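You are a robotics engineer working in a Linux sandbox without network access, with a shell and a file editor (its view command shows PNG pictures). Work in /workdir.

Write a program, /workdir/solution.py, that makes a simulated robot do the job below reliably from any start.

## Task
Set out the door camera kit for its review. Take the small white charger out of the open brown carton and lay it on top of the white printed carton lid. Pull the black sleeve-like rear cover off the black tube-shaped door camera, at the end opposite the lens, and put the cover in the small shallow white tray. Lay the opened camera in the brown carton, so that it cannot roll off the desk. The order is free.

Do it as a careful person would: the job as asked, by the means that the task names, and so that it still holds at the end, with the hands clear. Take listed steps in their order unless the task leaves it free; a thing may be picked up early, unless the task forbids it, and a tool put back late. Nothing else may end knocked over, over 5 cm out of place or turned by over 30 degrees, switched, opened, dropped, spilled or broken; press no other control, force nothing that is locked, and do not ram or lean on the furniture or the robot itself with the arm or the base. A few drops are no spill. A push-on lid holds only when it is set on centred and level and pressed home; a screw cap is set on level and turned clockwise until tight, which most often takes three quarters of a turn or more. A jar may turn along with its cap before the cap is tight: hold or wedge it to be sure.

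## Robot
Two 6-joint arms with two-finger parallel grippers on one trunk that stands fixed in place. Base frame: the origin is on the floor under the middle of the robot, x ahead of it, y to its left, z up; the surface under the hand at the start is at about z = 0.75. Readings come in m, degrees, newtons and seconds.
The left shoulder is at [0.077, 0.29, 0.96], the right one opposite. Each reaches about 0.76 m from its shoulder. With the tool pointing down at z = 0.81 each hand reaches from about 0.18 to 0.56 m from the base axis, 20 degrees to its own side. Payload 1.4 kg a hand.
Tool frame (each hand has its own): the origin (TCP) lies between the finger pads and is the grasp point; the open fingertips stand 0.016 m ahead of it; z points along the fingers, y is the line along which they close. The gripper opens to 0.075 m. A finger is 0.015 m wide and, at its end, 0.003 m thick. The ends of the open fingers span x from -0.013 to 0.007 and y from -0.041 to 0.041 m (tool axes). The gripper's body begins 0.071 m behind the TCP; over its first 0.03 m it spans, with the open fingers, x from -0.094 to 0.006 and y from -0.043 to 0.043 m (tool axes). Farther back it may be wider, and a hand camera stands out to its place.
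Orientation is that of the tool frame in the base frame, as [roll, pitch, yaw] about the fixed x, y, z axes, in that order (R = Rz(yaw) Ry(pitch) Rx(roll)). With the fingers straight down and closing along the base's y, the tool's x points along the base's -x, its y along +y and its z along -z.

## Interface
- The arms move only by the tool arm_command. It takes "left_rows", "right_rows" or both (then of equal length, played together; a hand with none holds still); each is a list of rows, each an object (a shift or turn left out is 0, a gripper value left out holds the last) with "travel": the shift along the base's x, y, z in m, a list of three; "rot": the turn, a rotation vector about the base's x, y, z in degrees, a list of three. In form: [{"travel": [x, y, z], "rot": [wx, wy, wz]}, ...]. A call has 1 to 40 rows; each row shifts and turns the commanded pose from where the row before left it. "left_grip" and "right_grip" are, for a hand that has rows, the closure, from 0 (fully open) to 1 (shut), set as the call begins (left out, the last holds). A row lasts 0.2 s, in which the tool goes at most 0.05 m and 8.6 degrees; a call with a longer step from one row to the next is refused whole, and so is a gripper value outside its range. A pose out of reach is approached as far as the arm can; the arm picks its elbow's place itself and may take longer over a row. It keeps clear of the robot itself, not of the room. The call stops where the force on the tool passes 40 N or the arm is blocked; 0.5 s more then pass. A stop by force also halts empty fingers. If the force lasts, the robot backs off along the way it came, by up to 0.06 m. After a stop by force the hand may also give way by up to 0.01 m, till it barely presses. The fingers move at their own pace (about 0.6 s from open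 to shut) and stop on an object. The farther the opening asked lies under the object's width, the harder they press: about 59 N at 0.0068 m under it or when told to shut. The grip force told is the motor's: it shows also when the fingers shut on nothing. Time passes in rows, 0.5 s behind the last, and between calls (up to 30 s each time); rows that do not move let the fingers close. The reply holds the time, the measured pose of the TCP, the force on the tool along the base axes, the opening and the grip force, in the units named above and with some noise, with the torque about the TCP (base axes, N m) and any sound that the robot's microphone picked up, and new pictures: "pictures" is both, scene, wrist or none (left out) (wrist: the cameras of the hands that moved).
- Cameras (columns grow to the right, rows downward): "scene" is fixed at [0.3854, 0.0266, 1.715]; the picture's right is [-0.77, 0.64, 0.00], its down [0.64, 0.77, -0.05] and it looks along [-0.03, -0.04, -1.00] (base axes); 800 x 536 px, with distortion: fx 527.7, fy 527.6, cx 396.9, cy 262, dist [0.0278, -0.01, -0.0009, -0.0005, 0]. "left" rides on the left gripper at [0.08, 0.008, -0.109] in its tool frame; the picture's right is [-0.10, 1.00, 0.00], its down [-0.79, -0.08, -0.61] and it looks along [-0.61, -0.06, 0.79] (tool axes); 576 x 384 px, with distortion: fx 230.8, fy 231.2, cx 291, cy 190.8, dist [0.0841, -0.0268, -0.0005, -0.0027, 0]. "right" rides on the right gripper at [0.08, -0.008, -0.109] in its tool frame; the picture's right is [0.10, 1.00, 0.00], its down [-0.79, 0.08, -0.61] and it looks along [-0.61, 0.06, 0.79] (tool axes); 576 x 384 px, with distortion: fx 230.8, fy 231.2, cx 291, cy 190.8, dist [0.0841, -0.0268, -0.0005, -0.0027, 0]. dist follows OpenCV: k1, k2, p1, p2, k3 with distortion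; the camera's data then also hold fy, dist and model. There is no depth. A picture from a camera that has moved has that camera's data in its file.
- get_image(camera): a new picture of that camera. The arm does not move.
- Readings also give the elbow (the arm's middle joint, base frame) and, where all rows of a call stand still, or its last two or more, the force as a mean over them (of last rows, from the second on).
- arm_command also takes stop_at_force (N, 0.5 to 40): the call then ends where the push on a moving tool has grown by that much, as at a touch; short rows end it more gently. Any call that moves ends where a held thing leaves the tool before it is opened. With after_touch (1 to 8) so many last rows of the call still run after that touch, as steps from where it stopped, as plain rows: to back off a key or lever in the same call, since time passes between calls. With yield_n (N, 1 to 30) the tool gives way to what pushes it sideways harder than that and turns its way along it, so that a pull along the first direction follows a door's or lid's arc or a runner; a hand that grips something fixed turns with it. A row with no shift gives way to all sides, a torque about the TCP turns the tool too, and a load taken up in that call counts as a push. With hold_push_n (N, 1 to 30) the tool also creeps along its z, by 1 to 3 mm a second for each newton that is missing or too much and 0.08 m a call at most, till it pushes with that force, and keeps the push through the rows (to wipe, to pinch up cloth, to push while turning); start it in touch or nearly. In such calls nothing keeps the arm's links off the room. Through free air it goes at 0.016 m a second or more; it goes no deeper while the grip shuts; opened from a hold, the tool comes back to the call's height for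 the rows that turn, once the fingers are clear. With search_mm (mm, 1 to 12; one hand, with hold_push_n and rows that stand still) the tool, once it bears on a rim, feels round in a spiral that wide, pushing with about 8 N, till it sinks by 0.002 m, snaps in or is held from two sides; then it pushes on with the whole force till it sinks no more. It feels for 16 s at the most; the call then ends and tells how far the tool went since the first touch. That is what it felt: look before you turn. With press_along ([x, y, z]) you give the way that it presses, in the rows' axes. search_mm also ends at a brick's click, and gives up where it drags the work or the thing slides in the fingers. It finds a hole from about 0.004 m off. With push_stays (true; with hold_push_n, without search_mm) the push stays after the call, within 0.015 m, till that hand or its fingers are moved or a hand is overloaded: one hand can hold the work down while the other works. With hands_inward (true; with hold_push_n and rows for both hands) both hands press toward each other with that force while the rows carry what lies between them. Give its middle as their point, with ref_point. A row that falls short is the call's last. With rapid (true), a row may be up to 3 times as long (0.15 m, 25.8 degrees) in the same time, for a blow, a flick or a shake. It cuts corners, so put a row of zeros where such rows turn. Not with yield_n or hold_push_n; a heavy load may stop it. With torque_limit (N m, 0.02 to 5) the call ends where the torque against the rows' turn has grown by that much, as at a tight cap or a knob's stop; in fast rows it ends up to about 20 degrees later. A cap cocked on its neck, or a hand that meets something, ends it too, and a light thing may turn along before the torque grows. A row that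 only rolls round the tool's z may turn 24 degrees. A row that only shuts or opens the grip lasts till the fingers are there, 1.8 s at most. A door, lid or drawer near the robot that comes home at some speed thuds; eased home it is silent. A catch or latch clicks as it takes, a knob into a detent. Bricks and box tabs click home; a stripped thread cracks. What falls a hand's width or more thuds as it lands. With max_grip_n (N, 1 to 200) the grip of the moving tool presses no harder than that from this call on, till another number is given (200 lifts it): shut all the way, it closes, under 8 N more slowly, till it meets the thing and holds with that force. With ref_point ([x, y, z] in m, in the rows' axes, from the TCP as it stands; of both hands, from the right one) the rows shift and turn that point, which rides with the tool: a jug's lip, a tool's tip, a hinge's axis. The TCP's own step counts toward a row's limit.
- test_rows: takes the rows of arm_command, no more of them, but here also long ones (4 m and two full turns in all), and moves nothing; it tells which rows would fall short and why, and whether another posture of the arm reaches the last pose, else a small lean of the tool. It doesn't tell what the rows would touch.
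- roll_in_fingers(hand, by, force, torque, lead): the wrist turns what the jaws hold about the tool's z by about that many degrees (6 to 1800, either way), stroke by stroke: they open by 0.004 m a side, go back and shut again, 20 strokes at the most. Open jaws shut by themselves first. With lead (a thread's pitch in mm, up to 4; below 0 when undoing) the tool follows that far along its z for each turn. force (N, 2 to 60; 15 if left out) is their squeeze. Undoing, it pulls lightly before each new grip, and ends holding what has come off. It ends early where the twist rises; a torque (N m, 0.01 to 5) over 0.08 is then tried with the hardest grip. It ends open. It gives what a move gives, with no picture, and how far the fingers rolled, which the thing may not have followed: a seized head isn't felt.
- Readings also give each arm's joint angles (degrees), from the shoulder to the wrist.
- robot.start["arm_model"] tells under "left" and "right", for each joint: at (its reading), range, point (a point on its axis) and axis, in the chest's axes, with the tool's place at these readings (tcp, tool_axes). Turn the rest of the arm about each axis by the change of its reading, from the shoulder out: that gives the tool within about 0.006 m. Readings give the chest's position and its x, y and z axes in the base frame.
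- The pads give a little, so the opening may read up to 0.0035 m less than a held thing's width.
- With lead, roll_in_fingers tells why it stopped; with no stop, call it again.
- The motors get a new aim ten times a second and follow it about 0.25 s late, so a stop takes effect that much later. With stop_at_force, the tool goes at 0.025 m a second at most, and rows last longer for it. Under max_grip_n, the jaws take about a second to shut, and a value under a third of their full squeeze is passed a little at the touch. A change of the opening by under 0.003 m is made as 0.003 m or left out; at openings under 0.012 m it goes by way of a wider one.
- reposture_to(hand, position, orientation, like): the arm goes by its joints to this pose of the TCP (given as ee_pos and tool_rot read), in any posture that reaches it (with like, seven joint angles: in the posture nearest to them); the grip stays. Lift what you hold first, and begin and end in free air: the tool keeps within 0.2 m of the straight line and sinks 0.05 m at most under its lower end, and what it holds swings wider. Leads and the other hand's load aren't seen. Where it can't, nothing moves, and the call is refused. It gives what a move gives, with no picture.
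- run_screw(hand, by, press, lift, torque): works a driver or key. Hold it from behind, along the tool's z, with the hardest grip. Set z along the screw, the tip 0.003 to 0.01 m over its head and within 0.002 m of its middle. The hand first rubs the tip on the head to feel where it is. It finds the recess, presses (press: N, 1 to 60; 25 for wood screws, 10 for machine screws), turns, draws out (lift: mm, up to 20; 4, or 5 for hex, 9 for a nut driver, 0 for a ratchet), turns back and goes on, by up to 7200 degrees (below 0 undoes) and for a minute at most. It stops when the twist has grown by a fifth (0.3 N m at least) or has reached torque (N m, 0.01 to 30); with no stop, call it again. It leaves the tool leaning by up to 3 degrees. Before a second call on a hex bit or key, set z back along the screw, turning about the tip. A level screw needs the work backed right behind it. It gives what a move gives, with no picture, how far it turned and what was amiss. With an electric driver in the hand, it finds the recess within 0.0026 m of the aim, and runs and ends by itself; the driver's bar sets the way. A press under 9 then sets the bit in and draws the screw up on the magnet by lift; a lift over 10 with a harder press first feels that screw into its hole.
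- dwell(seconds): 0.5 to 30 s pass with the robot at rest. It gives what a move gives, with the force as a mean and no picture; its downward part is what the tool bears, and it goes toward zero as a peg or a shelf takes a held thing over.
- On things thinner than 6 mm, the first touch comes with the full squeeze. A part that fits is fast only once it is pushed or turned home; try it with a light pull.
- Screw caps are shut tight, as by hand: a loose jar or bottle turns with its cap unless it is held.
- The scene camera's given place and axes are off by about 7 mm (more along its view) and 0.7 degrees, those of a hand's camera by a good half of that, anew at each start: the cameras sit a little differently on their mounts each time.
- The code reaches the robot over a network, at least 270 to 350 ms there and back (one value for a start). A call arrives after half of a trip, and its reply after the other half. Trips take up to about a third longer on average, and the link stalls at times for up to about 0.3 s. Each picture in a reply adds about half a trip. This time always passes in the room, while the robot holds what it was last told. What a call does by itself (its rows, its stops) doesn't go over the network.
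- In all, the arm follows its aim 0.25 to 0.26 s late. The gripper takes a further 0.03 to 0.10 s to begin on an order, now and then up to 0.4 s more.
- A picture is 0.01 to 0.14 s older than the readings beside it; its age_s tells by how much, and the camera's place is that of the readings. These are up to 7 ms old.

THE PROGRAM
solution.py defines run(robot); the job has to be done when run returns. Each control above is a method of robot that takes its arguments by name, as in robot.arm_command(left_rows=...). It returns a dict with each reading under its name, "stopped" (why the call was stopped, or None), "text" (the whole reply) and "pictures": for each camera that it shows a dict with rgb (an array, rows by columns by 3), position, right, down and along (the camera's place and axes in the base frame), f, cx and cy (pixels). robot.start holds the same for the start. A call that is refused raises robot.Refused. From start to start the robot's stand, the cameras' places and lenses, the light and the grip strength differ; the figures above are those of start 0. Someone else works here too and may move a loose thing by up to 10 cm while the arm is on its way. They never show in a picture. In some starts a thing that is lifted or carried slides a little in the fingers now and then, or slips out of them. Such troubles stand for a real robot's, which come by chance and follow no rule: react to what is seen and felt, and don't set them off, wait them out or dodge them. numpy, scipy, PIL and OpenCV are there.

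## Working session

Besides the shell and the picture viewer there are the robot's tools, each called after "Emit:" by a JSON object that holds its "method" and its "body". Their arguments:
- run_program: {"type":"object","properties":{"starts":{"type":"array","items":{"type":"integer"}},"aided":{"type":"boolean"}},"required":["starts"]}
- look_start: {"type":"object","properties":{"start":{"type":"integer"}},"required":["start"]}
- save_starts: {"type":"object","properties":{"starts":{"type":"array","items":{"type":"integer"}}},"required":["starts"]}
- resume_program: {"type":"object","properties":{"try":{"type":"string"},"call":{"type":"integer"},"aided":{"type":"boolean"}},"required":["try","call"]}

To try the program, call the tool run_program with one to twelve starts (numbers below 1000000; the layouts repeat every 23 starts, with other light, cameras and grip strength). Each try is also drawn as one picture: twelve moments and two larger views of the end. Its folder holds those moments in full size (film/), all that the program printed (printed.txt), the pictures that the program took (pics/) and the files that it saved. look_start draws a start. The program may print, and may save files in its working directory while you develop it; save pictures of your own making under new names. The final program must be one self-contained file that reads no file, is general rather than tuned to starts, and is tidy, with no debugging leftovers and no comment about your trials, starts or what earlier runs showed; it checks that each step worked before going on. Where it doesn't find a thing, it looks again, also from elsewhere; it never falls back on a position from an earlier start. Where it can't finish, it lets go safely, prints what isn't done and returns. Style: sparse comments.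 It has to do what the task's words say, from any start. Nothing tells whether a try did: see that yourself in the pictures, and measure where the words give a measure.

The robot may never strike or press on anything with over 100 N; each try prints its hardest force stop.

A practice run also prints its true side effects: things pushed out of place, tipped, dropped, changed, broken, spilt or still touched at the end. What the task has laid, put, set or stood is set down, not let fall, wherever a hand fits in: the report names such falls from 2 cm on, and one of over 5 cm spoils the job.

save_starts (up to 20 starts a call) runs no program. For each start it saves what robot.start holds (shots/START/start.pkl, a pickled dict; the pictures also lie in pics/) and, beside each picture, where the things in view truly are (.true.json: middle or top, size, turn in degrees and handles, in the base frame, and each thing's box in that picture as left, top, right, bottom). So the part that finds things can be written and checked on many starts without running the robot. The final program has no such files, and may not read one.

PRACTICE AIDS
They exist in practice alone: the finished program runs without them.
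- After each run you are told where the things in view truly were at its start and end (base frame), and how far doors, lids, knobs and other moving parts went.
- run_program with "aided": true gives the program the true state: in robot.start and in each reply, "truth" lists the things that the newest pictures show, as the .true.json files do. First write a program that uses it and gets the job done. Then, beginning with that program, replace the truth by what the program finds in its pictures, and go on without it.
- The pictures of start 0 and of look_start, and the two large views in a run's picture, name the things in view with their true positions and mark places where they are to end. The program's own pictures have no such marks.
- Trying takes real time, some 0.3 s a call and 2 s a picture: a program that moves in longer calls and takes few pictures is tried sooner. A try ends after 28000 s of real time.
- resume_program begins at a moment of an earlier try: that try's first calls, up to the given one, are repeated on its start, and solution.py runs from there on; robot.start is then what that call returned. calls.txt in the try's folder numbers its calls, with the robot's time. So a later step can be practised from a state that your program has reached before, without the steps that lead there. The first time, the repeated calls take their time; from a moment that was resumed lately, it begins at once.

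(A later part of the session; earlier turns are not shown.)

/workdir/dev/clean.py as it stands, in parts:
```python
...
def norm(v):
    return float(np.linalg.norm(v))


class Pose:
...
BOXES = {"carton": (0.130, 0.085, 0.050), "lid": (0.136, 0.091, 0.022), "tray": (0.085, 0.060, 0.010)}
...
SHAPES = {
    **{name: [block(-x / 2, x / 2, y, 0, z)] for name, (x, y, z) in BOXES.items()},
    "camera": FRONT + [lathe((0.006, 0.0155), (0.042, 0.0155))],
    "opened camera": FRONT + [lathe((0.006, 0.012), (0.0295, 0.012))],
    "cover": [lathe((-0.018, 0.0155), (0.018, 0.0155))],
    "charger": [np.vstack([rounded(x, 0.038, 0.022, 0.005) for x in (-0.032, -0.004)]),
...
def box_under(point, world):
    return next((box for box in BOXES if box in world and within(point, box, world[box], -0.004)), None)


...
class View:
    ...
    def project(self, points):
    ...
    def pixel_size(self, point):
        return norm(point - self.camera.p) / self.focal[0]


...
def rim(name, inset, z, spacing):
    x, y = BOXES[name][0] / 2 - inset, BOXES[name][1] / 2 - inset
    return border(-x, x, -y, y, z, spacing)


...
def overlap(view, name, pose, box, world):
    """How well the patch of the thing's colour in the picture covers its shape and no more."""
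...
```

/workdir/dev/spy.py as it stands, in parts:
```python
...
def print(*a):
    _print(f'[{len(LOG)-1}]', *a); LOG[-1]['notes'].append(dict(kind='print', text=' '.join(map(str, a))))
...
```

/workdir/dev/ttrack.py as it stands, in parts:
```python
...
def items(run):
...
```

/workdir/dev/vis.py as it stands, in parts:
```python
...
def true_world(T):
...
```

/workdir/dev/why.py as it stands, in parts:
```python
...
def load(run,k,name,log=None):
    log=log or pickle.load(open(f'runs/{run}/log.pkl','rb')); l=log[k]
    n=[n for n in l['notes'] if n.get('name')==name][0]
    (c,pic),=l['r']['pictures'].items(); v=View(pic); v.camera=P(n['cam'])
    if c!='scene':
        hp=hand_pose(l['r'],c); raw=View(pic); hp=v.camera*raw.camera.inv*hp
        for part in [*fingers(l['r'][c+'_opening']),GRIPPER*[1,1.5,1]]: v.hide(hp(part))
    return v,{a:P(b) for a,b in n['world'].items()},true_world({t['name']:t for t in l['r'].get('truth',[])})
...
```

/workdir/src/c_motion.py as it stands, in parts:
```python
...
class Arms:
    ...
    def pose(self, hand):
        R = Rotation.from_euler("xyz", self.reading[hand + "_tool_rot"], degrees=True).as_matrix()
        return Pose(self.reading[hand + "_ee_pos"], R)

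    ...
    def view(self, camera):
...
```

View /workdir/v/a.png

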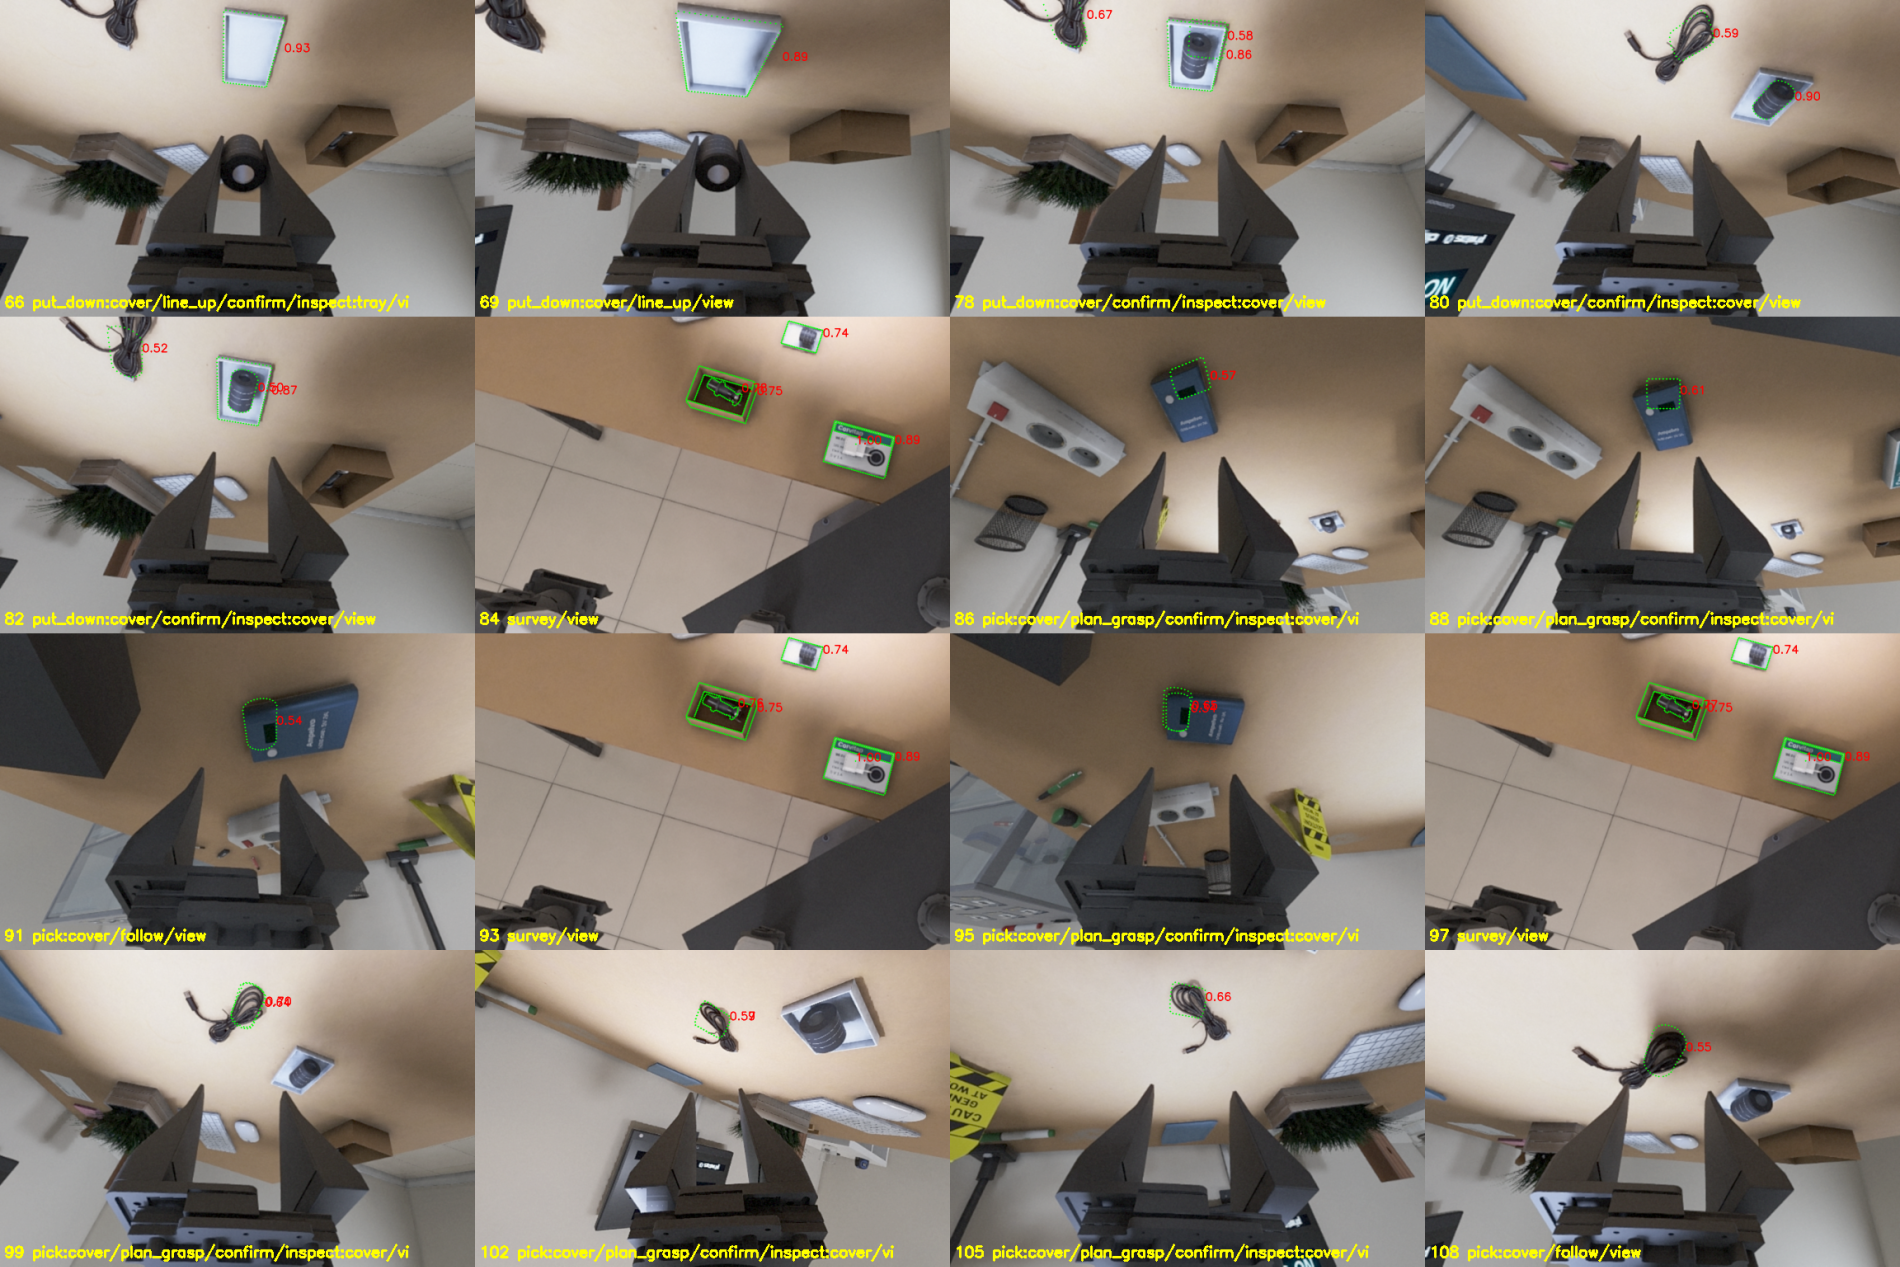

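```bash
cd /workdir && cat > dev/ttone2.py <<'EOF'
from vis import *
import sys,glob,pickle
def P(t): return None if t is None else Pose(*t)
def tone(view,name,pose,box,world):
    def painted(parts):
        mask=np.zeros(view.pixels.shape[:2],np.uint8)
        for part in parts: cv2.fillConvexPoly(mask,cv2.convexHull(np.round(view.project(part)*8).astype(np.int32)),1,shift=3)
        return mask
    shape=painted(map(pose,SHAPES[name]))
    shown=(view.pixels[...,3]>0)&(painted([world[box](rim('carton',.002,.05,.005)[0])])>0 if box=='carton' else True)
    gap=cv2.distanceTransform(1-shape,cv2.DIST_L2,3)*view.pixel_size(pose.p)
    inner,outer=(np.log(view.pixels[part&shown,:3]) for part in (gap==0,(gap>.002)&(gap<.014)))
    if min(len(inner),len(outer))<20: return None
    return [np.median(outer[:,0])-np.median(inner[:,0]),np.median(inner[:,0])-np.median(inner[:,2]),overlap(view,name,pose,box,world)]
res={}
for run in sorted(sum([glob.glob('runs/'+g) for g in sys.argv[1:]],[])):
    try: log=pickle.load(open(run+'/log.pkl','rb'))
    except Exception: continue
    T={}
    for k,l in enumerate(log):
        now={t['name']:t for t in l['r'].get('truth',[])}; w0=true_world(now)
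        if 'door camera' in now: w0['camera']=w0['opened camera']=Pose(now['door camera']['centre'])
        for n in l['notes']:
            if n['kind']=='fit' and n['name']!='carton' and n['pose'] is not None and 'world' in n:
                c=list(l['r']['pictures'])[0]; w={a:P(b) for a,b in n['world'].items()}; p=P(n['pose']); nm=n['name']
                b=None if nm in BOXES else box_under(p.p,w)
                ok=norm((p.p-w0[nm].p)[:2])<.022 if nm in w0 else (b=='tray' or nm=='tray')
                if not ok and n['score']<.5 or nm=='charger' and b=='lid': continue
                v=View(l['r']['pictures'][c]); v.camera=P(n['cam']); t=tone(v,nm,p,b,w)
                if t: res.setdefault((bool(ok),nm,str(b),'S' if c=='scene' else 'H'),[]).append(t+[n['score']])
                if run.endswith('021_start39') and k in (78,80,82) and nm=='cover': print(k,np.round(t,2))
print('darker, red-blue, overlap, score')
for k,v in sorted(res.items()): print(k,len(v),'min',np.round(np.min(v,0),2),'med',np.round(np.median(v,0),2),'max',np.round(np.max(v,0),2))
EOF
python3 dev/ttone2.py '009*' '012*' '013*' '017*' '018*' '019*' '02*'
```

```text
78 [ 0.73 -0.09  0.44]
78 [ 1.44 -0.    0.66]
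80 [1.17 0.05 0.53]
80 [ 1.12 -0.32  0.76]
82 [ 1.12 -0.37 -0.5 ]
82 [1.41 0.   0.52]
darker, red-blue, overlap, score
(False, 'camera', 'None', 'H') 11 min [0.52 0.02 0.41 0.54] med [0.78 0.07 0.71 0.65] max [1.16 0.16 0.85 0.84]
(False, 'camera', 'None', 'S') 1 min [1.22 0.08 0.72 0.59] med [1.22 0.08 0.72 0.59] max [1.22 0.08 0.72 0.59]
(False, 'camera', 'lid', 'S') 2 min [ 0.36 -0.28  0.18  0.5 ] med [ 0.77 -0.21  0.51  0.67] max [ 1.17 -0.14  0.84  0.84]
(False, 'charger', 'carton', 'H') 1 min [ 0.03  0.28 -0.5   0.72] med [ 0.03  0.28 -0.5   0.72] max [ 0.03  0.28 -0.5   0.72]
(False, 'cover', 'None', 'H') 34 min [ 0.43 -0.35  0.46  0.51] med [1.14 0.1  0.62 0.64] max [1.44 0.26 0.66 0.7 ]
(False, 'cover', 'None', 'S') 21 min [ 0.54 -0.32  0.48  0.57] med [0.84 0.26 0.65 0.62] max [1.   0.27 0.78 0.91]
(False, 'cover', 'carton', 'S') 1 min [0.11 0.21 0.58 0.63] med [0.11 0.21 0.58 0.63] max [0.11 0.21 0.58 0.63]
(False, 'cover', 'tray', 'H') 2 min [ 0.73 -0.31  0.44  0.58] med [ 0.95 -0.2   0.62  0.72] max [ 1.17 -0.09  0.79  0.86]
(False, 'lid', 'None', 'H') 12 min [-0.73 -0.09  0.79  0.53] med [-0.61 -0.09  0.96  0.97] max [-0.46 -0.02  0.97  1.01]
(False, 'opened camera', 'carton', 'S') 1 min [0.14 0.05 0.77 0.74] med [0.14 0.05 0.77 0.74] max [0.14 0.05 0.77 0.74]
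(False, 'opened camera', 'lid', 'H') 4 min [ 0.45 -0.25  0.2   0.53] med [ 0.86 -0.24  0.35  0.53] max [ 0.88 -0.19  0.35  0.54]
(False, 'opened camera', 'lid', 'S') 2 min [ 1.03 -0.24  0.66  0.75] med [ 1.04 -0.24  0.66  0.78] max [ 1.04 -0.23  0.66  0.81]
(False, 'tray', 'None', 'H') 4 min [-0.12 -0.21  0.58  0.76] med [-0.01 -0.06  0.77  0.81] max [ 0.09 -0.04  0.83  0.85]
(True, 'camera', 'None', 'H') 46 min [ 0.59 -0.15  0.62  0.59] med [ 0.68 -0.01  0.78  0.84] max [1.02 0.1  0.9  0.88]
(True, 'camera', 'None', 'S') 76 min [ 0.55 -0.09  0.7   0.75] med [ 0.65 -0.    0.85  0.83] max [0.88 0.16 0.91 0.92]
(True, 'charger', 'None', 'H') 1 min [-0.54 -0.07  0.9   0.96] med [-0.54 -0.07  0.9   0.96] max [-0.54 -0.07  0.9   0.96]
(True, 'charger', 'None', 'S') 1 min [-0.46 -0.09  0.58  0.77] med [-0.46 -0.09  0.58  0.77] max [-0.46 -0.09  0.58  0.77]
(True, 'charger', 'carton', 'H') 35 min [-1.63 -0.17  0.86  0.81] med [-1.56 -0.04  1.    1.04] max [-1.23  0.06  1.    1.05]
(True, 'charger', 'carton', 'S') 63 min [-1.42 -0.12  0.85  0.9 ] med [-1.19 -0.01  0.95  0.98] max [-1.05  0.21  0.99  1.02]
(True, 'cover', 'None', 'H') 4 min [0.67 0.05 0.78 0.95] med [1.09 0.13 0.86 0.98] max [1.14 0.23 0.9  1.01]
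(True, 'cover', 'None', 'S') 5 min [ 0.46 -0.19  0.66  0.75] med [ 0.46 -0.01  0.92  0.91] max [1.07 0.21 0.93 0.97]
(True, 'cover', 'tray', 'H') 33 min [ 0.99 -0.37 -0.5   0.5 ] med [ 1.12 -0.23  0.81  0.89] max [1.25 0.07 0.89 0.94]
(True, 'cover', 'tray', 'S') 57 min [ 0.79 -0.35  0.53  0.71] med [ 0.97 -0.22  0.67  0.82] max [1.15 0.02 0.8  0.92]
(True, 'lid', 'None', 'H') 70 min [-0.79 -0.89 -0.5   0.27] med [-0.57 -0.07  0.96  0.99] max [0.89 0.07 0.99 1.02]
(True, 'lid', 'None', 'S') 159 min [-0.75 -0.19  0.92  0.88] med [-0.53 -0.08  0.95  0.97] max [-0.33  0.07  0.97  1.03]
(True, 'opened camera', 'None', 'H') 49 min [ 0.91 -0.01  0.65  0.77] med [1.05 0.07 0.75 0.79] max [1.11 0.12 0.81 0.86]
(True, 'opened camera', 'None', 'S') 26 min [0.76 0.05 0.66 0.65] med [1.01 0.09 0.71 0.78] max [1.09 0.16 0.78 0.82]
(True, 'opened camera', 'carton', 'H') 29 min [-0.27 -0.05  0.66  0.65] med [-0.03  0.12  0.75  0.77] max [0.17 0.32 0.86 0.85]
(True, 'opened camera', 'carton', 'S') 47 min [-0.15 -0.03  0.66  0.65] med [0.   0.13 0.78 0.78] max [0.2  0.31 0.85 0.89]
(True, 'tray', 'None', 'H') 67 min [-0.14 -0.19  0.39  0.57] med [-0.03 -0.07  0.81  0.93] max [0.42 0.21 0.98 1.04]
(True, 'tray', 'None', 'S') 187 min [-0.17 -0.2   0.54  0.71] med [ 0.04 -0.08  0.82  0.9 ] max [0.37 0.04 0.99 1.02]
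```

```bash
cd /workdir && cat build.sh && wc -l src/*.py && cat src/a_head.py src/b_vision.py
```

```text
#!/bin/bash
cd /workdir
cat src/a_head.py src/b_vision.py src/c_motion.py src/d_job.py > dev/clean.py
if [ "$1" = final ]; then cp dev/clean.py solution.py; else cat dev/clean.py dev/spy.py > solution.py; fi
python3 -m py_compile solution.py && wc -l solution.py; rm -rf __pycache__
  157 src/a_head.py
  399 src/b_vision.py
  376 src/c_motion.py
  272 src/d_job.py
 1204 total
"""Sets out the door camera kit: charger on the lid, rear cover in the tray, camera in the carton."""
import contextlib
import itertools
import math

import cv2
import numpy as np
from scipy.spatial.transform import Rotation

DESK = 0.75
UP = np.array([0.0, 0.0, 1.0])
HANDS = ("left", "right")
SIDE = {"left": 1, "right": -1}
OTHER = {"left": "right", "right": "left"}


class Retry(Exception):
    """A step did not work; the desk has to be looked over again."""


# ---------------------------------------------------------------- geometry

def turn(heading=0.0, roll=0.0, dip=0.0):
    """Frame whose x points along a heading and dips below level; roll is about the heading."""
    h, r, d = math.radians(heading), math.radians(roll), math.radians(dip)
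    ch, sh, cr, sr, cd, sd = math.cos(h), math.sin(h), math.cos(r), math.sin(r), math.cos(d), math.sin(d)
    return (np.array([[ch, -sh * cr, sh * sr], [sh, ch * cr, -ch * sr], [0, sr, cr]])
            @ np.array([[cd, 0, sd], [0, 1, 0], [-sd, 0, cd]]))


def tool(heading, tilt=0.0, roll=0.0):
    """Fingers down, then tilted toward a heading and rolled about it; they close across it."""
    return turn(heading, roll, -tilt) * [-1, 1, -1]


def spin(vector):
    return Rotation.from_rotvec(vector).as_matrix()


def angle_between(a, b):
    return Rotation.from_matrix(a @ b.T).as_rotvec(degrees=True)


def heading_of(v):
    return math.degrees(math.atan2(v[1], v[0]))


def facing(pose):
    """The heading of a pose of the tool."""
    return heading_of(pose.R[:, 1]) - 90


def wrap(angle):
    return (angle + 180) % 360 - 180


def norm(v):
    return float(np.linalg.norm(v))


class Pose:
    def __init__(self, p, R=np.eye(3)):
        self.p, self.R = np.array(p, float), R

    def __call__(self, points):
        return np.asarray(points) @ self.R.T + self.p

    def __mul__(self, other):
        return Pose(self(other.p), self.R @ other.R)

    def __add__(self, shift):
        return Pose(self.p + shift, self.R)

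    def __sub__(self, shift):
        return Pose(self.p - shift, self.R)

    @property
    def inv(self):
        return Pose(-self.p @ self.R, self.R.T)

    @property
    def heading(self):
        return heading_of(self.R[:, 0])


# ---------------------------------------------------------------- the kit

def block(x0, x1, width, z0, z1):
    return np.array(list(itertools.product((x0, x1), (-width / 2, width / 2), (z0, z1))))


def lathe(*profile):
    a = np.linspace(0, 2 * np.pi, 24, endpoint=False)
    return np.vstack([np.c_[np.full(24, x), r * np.cos(a), r * np.sin(a)] for x, r in profile])


def rounded(x, width, thickness, radius):
    a = np.radians(np.add.outer([0, 90, 180, 270], [1, 30, 60, 89]).ravel())
    y = np.sign(np.cos(a)) * (width / 2 - radius) + radius * np.cos(a)
    z = np.sign(np.sin(a)) * (thickness / 2 - radius) + radius * np.sin(a)
    return np.c_[np.full(16, x), y, z]


# Boxes have their origin in the middle of the foot. The camera's x runs from the lens to the
# rear, the cover's from the open end to the shut one, the charger's from the socket to the pins.
BOXES = {"carton": (0.130, 0.085, 0.050), "lid": (0.136, 0.091, 0.022), "tray": (0.085, 0.060, 0.010)}
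FRONT = [lathe((-0.049, 0.006), (-0.0455, 0.015), (-0.0415, 0.015)), lathe((-0.0415, 0.010), (-0.029, 0.010)),
         lathe((-0.029, 0.0115), (0.001, 0.0118)), lathe((0.001, 0.0175), (0.006, 0.0175))]
LENS = lathe((-0.0462, 0.0122))
ANTENNA_TIP = (-0.063, 0, 0)
SHAPES = {
    **{name: [block(-x / 2, x / 2, y, 0, z)] for name, (x, y, z) in BOXES.items()},
    "camera": FRONT + [lathe((0.006, 0.0155), (0.042, 0.0155))],
    "opened camera": FRONT + [lathe((0.006, 0.012), (0.0295, 0.012))],
    "cover": [lathe((-0.018, 0.0155), (0.018, 0.0155))],
    "charger": [np.vstack([rounded(x, 0.038, 0.022, 0.005) for x in (-0.032, -0.004)]),
                np.vstack([rounded(x, 0.034, 0.014, 0.0065) for x in (-0.004, 0.0135)])],
}
POINTS = {name: np.vstack(parts) for name, parts in SHAPES.items()}
POINTS["charger"] = np.vstack([POINTS["charger"], block(0.0135, 0.032, 0.022, -0.002, 0.002)])
for _name in ("camera", "opened camera"):
    POINTS[_name] = np.vstack([POINTS[_name], ANTENNA_TIP])
COVER_AT = 0.024
LEAN = 59
GOALS = {"charger": "lid", "cover": "tray", "opened camera": "carton"}
FLOORS = {"lid": 0.022, "tray": 0.0015, "carton": 0.002}

# Sections of a finger in the tool frame: z, its least and greatest x, its thickness.
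FINGER = [(0.016, -0.003, 0.007, 0.0025), (0.004, -0.015, 0.007, 0.005), (-0.012, -0.025, 0.007, 0.0075),
          (-0.035, -0.044, 0.007, 0.016), (-0.06, -0.09, 0.007, 0.024)]


def fingers(opening, sections=None):
    return [np.array([(x, side * (opening / 2 + y), z) for z, *xs, thick in FINGER[:sections] for x in xs for y in (0, thick)])
            for side in (-1, 1)]


def resting(name, xy, R, floor=DESK):
    """The pose in which a thing, turned by R, touches a level floor."""
    return Pose([xy[0], xy[1], floor - (POINTS[name] @ R[2]).min()], R)


def standing(pose):
    return abs(pose.R[2, 0]) > 0.7


def within(point, name, pose, margin=0.0):
    x, y, _ = pose.inv(point)
    return abs(x) < BOXES[name][0] / 2 - margin and abs(y) < BOXES[name][1] / 2 - margin


def box_under(point, world):
    return next((box for box in BOXES if box in world and within(point, box, world[box], -0.004)), None)


def floor_of(box, world):
    return DESK if box is None else world[box].p[2] + FLOORS[box]


# ---------------------------------------------------------------- pictures

# How red, green and blue change, in proportion, from outside an edge to its inside;
# the fourth number tells how much the opposite change counts.
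BLACK = np.array([-2.2, -0.6, 1.0, -1])
WHITE = np.array([-3.0, 0.5, 4.0, -1])
GREY = np.array([-4.0, 0.0, 4.0, -1])
DARK = np.array([-0.8, -0.8, -0.8, -1])
TEAL = np.array([-2.5, 1.0, 0.5, -1])
BROWN = np.array([1.5, -1.0, -1.8, -1])
METAL = np.array([-0.8, -0.8, -0.8, 1])
CARD = np.array([-1.3, -1.3, -1.3, 0.5])
DARK_IN = {None: BLACK, "carton": GREY, "lid": DARK, "tray": DARK}
PALE = ("lid", "tray", "charger")
PATCHES = {"carton": (BROWN, 0.08), "lid": (WHITE, 0.09), "tray": (WHITE, 0.06), "charger": (WHITE, 0.04),
           "camera": (BLACK, 0.055), "opened camera": (BLACK, 0.05), "cover": (BLACK, 0.035)}
STRIPE = (-0.064, 0.064, -0.042, -0.023, 0.022)
PRINTED_RING = (-0.040, 0.011, 0.022)
NEARBY = 0.04
FAR_SPREAD = (0.01, 0.01, 0.001, 0.01, 0.01, 8)
NEAR_SPREAD = (0.015, 0.015, 0.008, 3, 3, 8)
LEAST_SCORE = {"lid": 0.62, "carton": 0.46, "tray": 0.58, "charger": 0.66, "camera": 0.55, "opened camera": 0.45, "cover": 0.5}


class View:
    def __init__(self, picture, shift=0.0):
        u, _, vt = np.linalg.svd(np.c_[picture["right"], picture["down"], picture["along"]])
        self.camera = Pose(np.array(picture["position"]) + shift, u @ vt)
        self.focal = np.array([picture["f"], picture.get("fy", picture["f"])])
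        self.centre = np.array([picture["cx"], picture["cy"]])
        self.lens = picture.get("dist", np.zeros(5))
        rgb = cv2.GaussianBlur(picture["rgb"].astype(np.float32), (0, 0), 0.7) + 8
        self.pixels = np.dstack([rgb, np.ones(rgb.shape[:2], np.float32)])

    def project(self, points):
        local = (points - self.camera.p) @ self.camera.R
        depth = np.maximum(local[..., 2], np.maximum(np.hypot(local[..., 0], local[..., 1]) / 1.9, 1e-3))
        x, y = local[..., 0] / depth, local[..., 1] / depth
        k1, k2, p1, p2, k3 = self.lens
        r = x * x + y * y
        gain = 1 + r * (k1 + r * (k2 + r * k3))
        return np.stack([x * gain + 2 * p1 * x * y + p2 * (r + 2 * x * x),
                         y * gain + 2 * p2 * x * y + p1 * (r + 2 * y * y)], -1) * self.focal + self.centre

    def sample(self, pixels):
        """Colours at a grid of places in the picture, and whether it shows them."""
        values = cv2.remap(self.pixels, pixels.astype(np.float32), None, cv2.INTER_LINEAR, borderValue=(8, 8, 8, 0))
        return values[..., :3], values[..., 3] > 0.99

    def hide(self, points, margin=3):
        hull = cv2.convexHull(np.round(self.project(points)).astype(np.int32))
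        shown = self.pixels[..., 3].copy()
        cv2.fillConvexPoly(shown, hull, 0)
        cv2.polylines(shown, [hull], True, 0, 2 * margin)
        self.pixels[..., 3] = shown

    def pixel_size(self, point):
        return norm(point - self.camera.p) / self.focal[0]


def across(tangents):
    return tangents[:, ::-1] * [1, -1] / np.maximum(np.linalg.norm(tangents, axis=1, keepdims=True), 1e-12)


def silhouette(parts, eye, spacing, screens=()):
    """Points and tangents along the outline of convex parts, anticlockwise, where no screen meets it."""
    axis = np.vstack(parts).mean(0) - eye
    basis = turn(heading_of(axis), 0, -math.degrees(math.asin(axis[2] / norm(axis))))[:, [2, 1, 0]]

    def flat(points):
        local = (points - eye) @ basis
        return local[:, :2] / local[:, 2:] * norm(axis)

    rings = []
    for part in [*parts, *screens]:
        ring = part[cv2.convexHull(flat(part).astype(np.float32), returnPoints=False).ravel()]
        rings.append(np.vstack([ring, ring[:1]]))
    flats = [flat(ring) for ring in rings]
    sides = [np.diff(corners, axis=0) for corners in flats]
    points, tangents = [], []
    for k, ring in enumerate(rings[:len(parts)]):
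        lengths = np.linalg.norm(sides[k], axis=1)
        ends = np.cumsum(lengths)
        places = np.arange(spacing / 2, ends[-1], spacing)
        side = np.searchsorted(ends, places)
        along = np.diff(ring, axis=0)[side] / lengths[side, None]
        on_ring = ring[side + 1] - along * (ends[side] - places)[:, None]
        free, on_flat = np.ones(len(side), bool), flat(on_ring)
        for other in set(range(len(rings))) - {k}:
            normals = across(sides[other])
            free &= (on_flat @ normals.T - (flats[other][1:] * normals).sum(1)).max(1) > (1e-4 if other < k else -1e-4)
        points.append(on_ring[free])
        tangents.append(along[free])
    return np.vstack(points), np.vstack(tangents)


def border(x0, x1, y0, y1, z, spacing):
    """Points and tangents along a level rectangle, anticlockwise from above."""
    xs, ys = (np.linspace(a, b, 2 * math.ceil((b - a) / spacing) + 1)[1::2] for a, b in ((x0, x1), (y0, y1)))
    points = [(x, y, z) for y in (y0, y1) for x in xs] + [(x, y, z) for x in (x0, x1) for y in ys]
    return np.array(points), np.repeat([[1, 0, 0], [-1, 0, 0], [0, -1, 0], [0, 1, 0]], [len(xs)] * 2 + [len(ys)] * 2, 0)


def rim(name, inset, z, spacing):
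    x, y = BOXES[name][0] / 2 - inset, BOXES[name][1] / 2 - inset
    return border(-x, x, -y, y, z, spacing)


def seen_over_rim(points, eye):
    """Which points in the carton's frame its walls leave in sight."""
    x, y, z = BOXES["carton"]
    through = points + (eye - points) * np.maximum(z - points[:, 2:], 0) / np.maximum(eye[2] - points[:, 2:], 1e-3)
    return (points[:, 2] > z) | (np.abs(through[:, :2]) < [x / 2 - 0.004, y / 2 - 0.004]).all(1)


def edges(name, box=None, box_pose=None):
    """The model of a thing on the desk or in a box: it gives its edges' points, tangents and colours."""
    def model(pose, eye, spacing):
        local = pose.inv(eye)
        if name == "carton":
            points, tangents = rim(name, 0.002, 0.002, spacing)
            seen = seen_over_rim(points, local)
            outline, along = silhouette(SHAPES[name], local, spacing)
            walls = outline[:, 2] < BOXES[name][2] - 0.001
            groups = [(*rim(name, 0.001, BOXES[name][2], spacing), CARD), (points[seen], tangents[seen], DARK),
                      (outline[walls], along[walls], CARD)]
        elif name == "tray":
            groups = [(*rim(name, 0, BOXES[name][2], spacing), WHITE)]
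        elif name == "lid":
            groups = [(*silhouette(SHAPES[name], local, spacing), WHITE), (*border(*STRIPE, spacing), TEAL)]
        elif "camera" in name:
            ring, *body = SHAPES[name]
            groups = [(*silhouette(body, local, spacing, [ring]), DARK_IN[box])]
            if local[0] - LENS[0, 0] < -0.35 * norm(local - LENS[0]):
                groups += [(*silhouette([LENS], local, spacing), DARK), (*silhouette([ring], local, spacing), METAL),
                           (*silhouette([body[2][:24]], local, spacing, [ring, *body[:2]]), DARK)]
            else:
                groups.append((*silhouette([ring], local, spacing, body), GREY))
        else:
            groups = [(*silhouette(SHAPES[name], local, spacing), WHITE if name in PALE else DARK_IN[box])]
        points, tangents = pose(np.vstack([g[0] for g in groups])), np.vstack([g[1] for g in groups]) @ pose.R.T
        colours = np.vstack([np.tile(g[2], (len(g[0]), 1)) for g in groups])
        seen = seen_over_rim(box_pose.inv(points), box_pose.inv(eye)) if box == "carton" else np.ones(len(points), bool)
        return (points[seen], tangents[seen], colours[seen]) if seen.sum() > 0.3 * len(seen) else (points, tangents, colours)
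    return model


def rear_end(pose, eye, spacing):
    """The model of the cover seen end-on: a dark disc round a darker hole."""
    outlines = [silhouette([lathe((0.018, radius))], pose.inv(eye), radius / 6) for radius in (0.0155, 0.0069)]
    points, tangents = map(np.vstack, zip(*outlines))
    return pose(points), tangents @ pose.R.T, np.tile(DARK, (len(points), 1))


def fingertips(opening):
    def model(pose, eye, spacing):
        outlines = [silhouette([finger], pose.inv(eye), 0.0015) for finger in fingers(opening, 3)]
        points, tangents = map(np.vstack, zip(*outlines))
        near = points[:, 2] > FINGER[2][0] + 0.0005
        return pose(points[near]), tangents[near] @ pose.R.T, np.tile(DARK, (near.sum(), 1))
    return model


def response(change, colours):
    """How well changes of colour across edges agree with what is expected there."""
    colours = colours.astype(np.float32)
    signed = np.einsum("ijk,ik->ij", change, colours[:, :3])
    return np.maximum(signed, -colours[:, 3:] * signed)


def fit(view, model, pose, spread, reach):
    """Moves a pose until the model's edges lie on the picture's; returns the share of them that do, and it.

    spread tells how far the pose may shift along, and turn about, the base axes.
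    """
    size = view.pixel_size(pose.p)
    stiffness = np.r_[spread[:3], np.radians(spread[3:])] ** -2.0
    amounts, share, now = np.zeros(6), 0.0, pose
    for width in [*np.geomspace(max(reach / size, 2.5), 2.5, 6), 2.5, 2.5]:
        points, tangents, colours = model(now, view.camera.p, max(0.002, 2 * size))
        if len(points) < 8:
            return 0.0, pose
        at, rows = view.project(points), np.arange(len(points))
        normals = -across(view.project(points + 1e-4 * tangents) - at)
        steps = np.arange(-math.ceil(width) - 2, math.ceil(width) + 2.1, 0.5)
        rgb, shown = view.sample(at[:, None] + steps[:, None] * normals[:, None])
        steps, shown = steps[2:-2], shown[:, :-4] & shown[:, 4:]
        strength = response((rgb[:, :-4] - rgb[:, 4:]) / rgb.mean(1, keepdims=True), colours) * shown
        peaks = (strength[:, 1:-1] >= np.maximum(strength[:, :-2], strength[:, 2:])) & shown[:, :-2] & shown[:, 2:]
        merit = np.tanh(np.maximum(strength[:, 1:-1], 0) / 0.8) * peaks * np.exp(-(steps[1:-1] / width) ** 2)
        best = merit.argmax(1)
        a, b, c = (strength[rows, best + k] for k in range(3))
        offsets = steps[best + 1] + 0.25 * np.clip((c - a) / np.maximum(2 * b - a - c, 1e-6), -1, 1)
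        trust = np.tanh(np.maximum(b, 0) / 0.25) * peaks[rows, best]
        axes = np.eye(3)[:, None]
        motions = np.concatenate([axes + 0 * points, np.cross(axes, points - now.p)])
        slopes = ((view.project(points + 1e-4 * motions) - at) * normals).sum(2).T / 1e-4
        step = np.zeros(6)
        for _ in range(4):
            weights = 0.3 * trust / (1 + ((offsets - slopes @ step) / (0.5 * width)) ** 2) ** 2
            step = np.linalg.solve(slopes.T * weights @ slopes + np.diag(stiffness),
                                   slopes.T * weights @ offsets - amounts * stiffness)
        amounts += step
        now = Pose(pose.p + amounts[:3], spin(amounts[3:]) @ pose.R)
        agreement = trust * np.exp(-((offsets - slopes @ step) / max(1.2, 0.0012 / size)) ** 2)
        share = agreement.sum() / max(shown[:, len(steps) // 2].sum(), 0.6 * len(at))
    return share, now


def plane_map(view, plane, cell, count):
    """The logarithms of the colours on a square of a plane, and where the picture shows it."""
    grid = np.arange(-count, count + 1) * cell
    rgb, shown = view.sample(view.project(plane(np.stack(np.broadcast_arrays(grid[:, None], grid, 0.0), -1))))
    return np.log(cv2.GaussianBlur(rgb, (0, 0), 0.7)), shown


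def scan(view, model, poses, plane, radius, step=0.004):
    """Slides each pose about along a plane; returns the best score and place of each."""
    cell, count, pad = 0.002, round(radius / 0.002), 55
    logs, shown = plane_map(view, plane, cell, count + pad)
    stride, logs, shown = [len(logs), 1], logs.reshape(-1, 3), shown.ravel()
    shifts = np.array(list(itertools.product(range(-count, count + 1, round(step / cell)), repeat=2)))
    starts = (shifts + count + pad) @ stride
    eye, found = plane.inv(view.camera.p), []

    def on_plane(points):
        rays = plane.inv(points) - eye
        return eye[:2] - rays[:, :2] * eye[2] / rays[:, 2:]

    for pose in poses if shown[starts].any() else []:
        points, tangents, colours = model(pose, view.camera.p, 0.007)
        at = on_plane(points)
        normals = across(on_plane(points + 1e-4 * tangents) - at)
        inner, outer = (np.clip(np.round((at + side * normals) / cell), -pad, pad).astype(int) @ stride
                        for side in (-step, step))
        inner, outer = inner[:, None] + starts, outer[:, None] + starts
        seen = shown[inner] & shown[outer]
        votes = np.tanh(response(logs.take(inner, 0) - logs.take(outer, 0), colours) / 0.6) * seen
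        scores = votes.sum(0) / np.maximum(seen.sum(0), 0.7 * len(at) + 1e-6)
        found.append((scores.max(), pose + plane.R[:, :2] @ shifts[scores.argmax()] * cell))
    return found


def patches(view, name, centre, radius, count=10):
    """Places on the desk whose colour stands out from their surroundings as the thing's does."""
    colour, size = PATCHES[name]
    cell, half = 0.003, round(radius / 0.003) + 20
    logs, shown = plane_map(view, Pose([*centre[:2], DESK + 0.015]), cell, half)
    logs[~shown] = np.median(logs[shown], 0) if shown.any() else 0
    blobs = cv2.GaussianBlur(logs @ colour[:3].astype(np.float32), (0, 0), size / cell / 4)
    ring = [np.roll(blobs, np.round(size / cell * turn(h)[:2, 0]).astype(int), (0, 1)) for h in range(0, 360, 30)]
    contrast = (blobs - np.sort(ring, 0)[-3]) * shown
    peaks = np.argwhere((contrast == cv2.dilate(contrast, np.ones((15, 15)))) & (contrast > 0.1))
    peaks = sorted((p for p in peaks if np.abs(p - half).max() * cell < radius), key=lambda p: -contrast[tuple(p)])
    return [centre[:2] + (p - half) * cell for p in peaks[:count]]


def overlap(view, name, pose, box, world):
    """How well the patch of the thing's colour in the picture covers its shape and no more."""
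    def painted(parts):
        mask = np.zeros(view.pixels.shape[:2], np.uint8)
        for part in parts:
            cv2.fillConvexPoly(mask, cv2.convexHull(np.round(view.project(part) * 8).astype(np.int32)), 1, shift=3)
        return mask

    def carton_face(at, z):
        return painted([at(rim("carton", 0.002, z, 0.005)[0])])

    top = BOXES["carton"][2]
    shape = carton_face(pose, 0) & carton_face(pose, top) if name == "carton" else painted(map(pose, SHAPES[name]))
    shown = (view.pixels[..., 3] > 0) & (carton_face(world[box], top) > 0 if box == "carton" else True)
    gap = cv2.distanceTransform(1 - shape, cv2.DIST_L2, 3) * view.pixel_size(pose.p)
    inner, outer = (np.log(view.pixels[part & shown, :3]) for part in (gap == 0, (gap > 0.002) & (gap < 0.014)))
    if min(len(inner), len(outer)) < 20:
        return 0.0
    red, _, blue = np.median(inner, 0)
    darker = np.median(outer[:, 0]) - np.percentile(inner[:, 0], 80 if name == "tray" else 50)
    if name == "carton":
        toned = red - blue > 0.3
    else:
        limit = {True: -0.5, False: 0.3}[box == "carton"]
        toned = abs(red - blue) < 0.35 and (darker < limit) == (name in PALE)
    if not toned:
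        return -0.5
    colour = DARK if name == "carton" else WHITE if name in PALE else DARK_IN[box]
    inner, outer = inner @ colour[:3], outer @ colour[:3]
    between = (np.median(inner) + np.median(outer)) / 2
    return (inner > between).mean() - (outer > between).mean()


def postures(name, box, world):
    """All the ways in which a thing can rest."""
    half, full = np.arange(0, 180, 7.5), np.arange(0, 360, 7.5)
    if name in BOXES:
        return [turn(h) for h in (full if name == "lid" else half)]
    if name == "cover":
        return [turn(h) for h in half[::2]] + [turn(0, 0, 90)]
    if name == "charger":
        leaning = [turn(world[box].heading + h, 0, LEAN) for h in (0, 90, 180, 270)] if box == "carton" else []
        return leaning + [turn(h) @ R for h in full[::2] for R in (turn(), turn(0, 90))] + [turn(h, 0, -90) for h in half[::2]]
    return [turn(h, 0, -3) for h in full] + [turn(0, 0, 90)]


def possible(name, pose, box, world):
    if name in BOXES:
        return True
    if box_under(pose.p, world) != box:
        return False
    if box == "carton" and name == "charger" and 0.5 < -pose.R[2, 0] < 0.97:
        return not within(pose([-0.032, 0, 0]), box, world[box], 0.02)
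    if box == "carton":
        return all(within(end, box, world[box], -0.002) for end in pose(np.vstack(SHAPES[name]))[::5])
    if box == "lid" and (name == "cover" or standing(pose)):
        return norm((pose.p - world[box](PRINTED_RING))[:2]) > 0.03
    return True


def candidates(view, name, world, box, centre, radius, heights=(0,)):
    """Rough places of a thing around a centre, in a box or on the desk."""
    found = []
    for floor in floor_of(box, world) + np.array(heights):
        poses = [resting(name, centre, R, floor) for R in postures(name, box, world)]
        plane = Pose([*centre[:2], floor + (BOXES[name][2] if name in BOXES else 0.017)])
        found += scan(view, edges(name, box, world.get(box)), poses, plane, radius)
    return sorted([(score, pose, box) for score, pose in found if possible(name, pose, box, world)], key=lambda f: -f[0])


def alike(a, b, shift, degrees):
    return norm(a.p - b.p) < shift and norm(angle_between(a.R, b.R)) < degrees


def best_fit(view, name, world, rough, spread):
    """Fits the likeliest of the rough places; returns the best one's score and pose."""
    def favour(pose):
        return 0.06 * (name in world and name not in BOXES and alike(pose, world[name], 0.035, 25))

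    best, tried = (0.0, None), []
    for score, pose, box in sorted(rough, key=lambda f: -f[0] - 2 * favour(f[1])):
        if len(tried) < 8 and not any(alike(pose, other, 0.012, 12) for other in tried):
            tried.append(pose)
            share, pose = fit(view, edges(name, box, world.get(box)), pose, spread, 0.007)
            score = (score + share + overlap(view, name, pose, box, world)) / 3 + favour(pose)
            best = max(best, (score, pose), key=lambda f: f[0])
    return best


def search(view, name, world, centre, radius, ruled_out=()):
    """The pose of a thing within a radius of a centre, on the desk or in a box; None if it isn't seen."""
    from_afar, wide = view.pixel_size(np.r_[centre[:2], DESK]) > 0.0015, radius > NEARBY
    spread, heights = (FAR_SPREAD, (0,)) if from_afar else (NEAR_SPREAD, (-0.012, 0, 0.012))

    def best_round(spots):
        rough = [f for spot in spots for f in candidates(view, name, world, None, spot, NEARBY, heights)[:max(4, 30 // len(spots))]]
        for box in BOXES if name not in BOXES else ():
            if box in world and norm((world[box].p - centre)[:2]) < radius + 0.04 and (name != "charger" or box == "carton"):
                rough += candidates(view, name, world, box, world[box].p, 0.06)
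        rough = [f for f in rough if all(norm((f[1].p - place)[:2]) > 0.03 for place in ruled_out)]
        return best_fit(view, name, world, rough, spread)

    score, pose = best_round([centre, *(patches(view, name, centre, radius) if wide else [])])
    if name in BOXES and pose and norm((pose.p - centre)[:2]) > 0.02:
        score, pose = max((score, pose), best_round([pose.p]), key=lambda f: f[0])
    return pose if score > LEAST_SCORE[name] + (0 if wide else 0.15) else None


def track(view, name, model, pose, radius):
    """Finds a thing again that is known to lie near a pose; None if it doesn't."""
    ray = view.camera.p - pose.p
    square = turn(heading_of(ray), 0, -math.degrees(math.asin(ray[2] / norm(ray))))[:, [1, 2, 0]]
    starts = [pose * Pose([x, 0, 0]) for x in (np.arange(-0.032, 0.033, 0.004) if name == "carton" else [0])]
    for step in (0.002, 0.004):
        rough = []
        for middle in pose.p + np.outer((-0.01, 0, 0.01), square[:, 2]):
            poses = [Pose(middle, turn(h) @ pose.R) for h in (-8, 0, 8)]
            rough += scan(view, model, poses, Pose(middle, square), radius, step)
        starts += [start for _, start in sorted(rough, key=lambda f: -f[0])[:3]]
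    share, seen = max((fit(view, model, start, NEAR_SPREAD, 0.007) for start in starts), key=lambda f: f[0])
    return seen if share > (0.7 if name in PALE else 0.54) else None


def lid_top(view, pose):
    logs, shown = plane_map(view, pose * Pose([0, 0, BOXES["lid"][2]]), 0.002, 31)
    return cv2.GaussianBlur(logs.mean(2), (0, 0), 1.0)[:, 11:-11], shown[:, 11:-11]


def lying_on_lid(view, pose, bare):
    """Where something pale lies on the lid, by what has changed since it was seen bare."""
    top, shown = lid_top(view, pose)
    shown = cv2.erode((shown & bare[1]).astype(np.uint8), np.ones((7, 7))) > 0
    if shown.mean() < 0.6:
        return None
    change = (top - bare[0] - np.median((top - bare[0])[shown])) * shown
    change -= cv2.GaussianBlur(change, (0, 0), 12)
    if not 0.045 < (np.abs(change) > 0.18).mean() < 0.4:
        return None
    x, y = (np.argwhere(change > 0.1).mean(0) - [31, 20]) * 0.002
    return pose * Pose([x, y, FLOORS["lid"] + 0.011])
```

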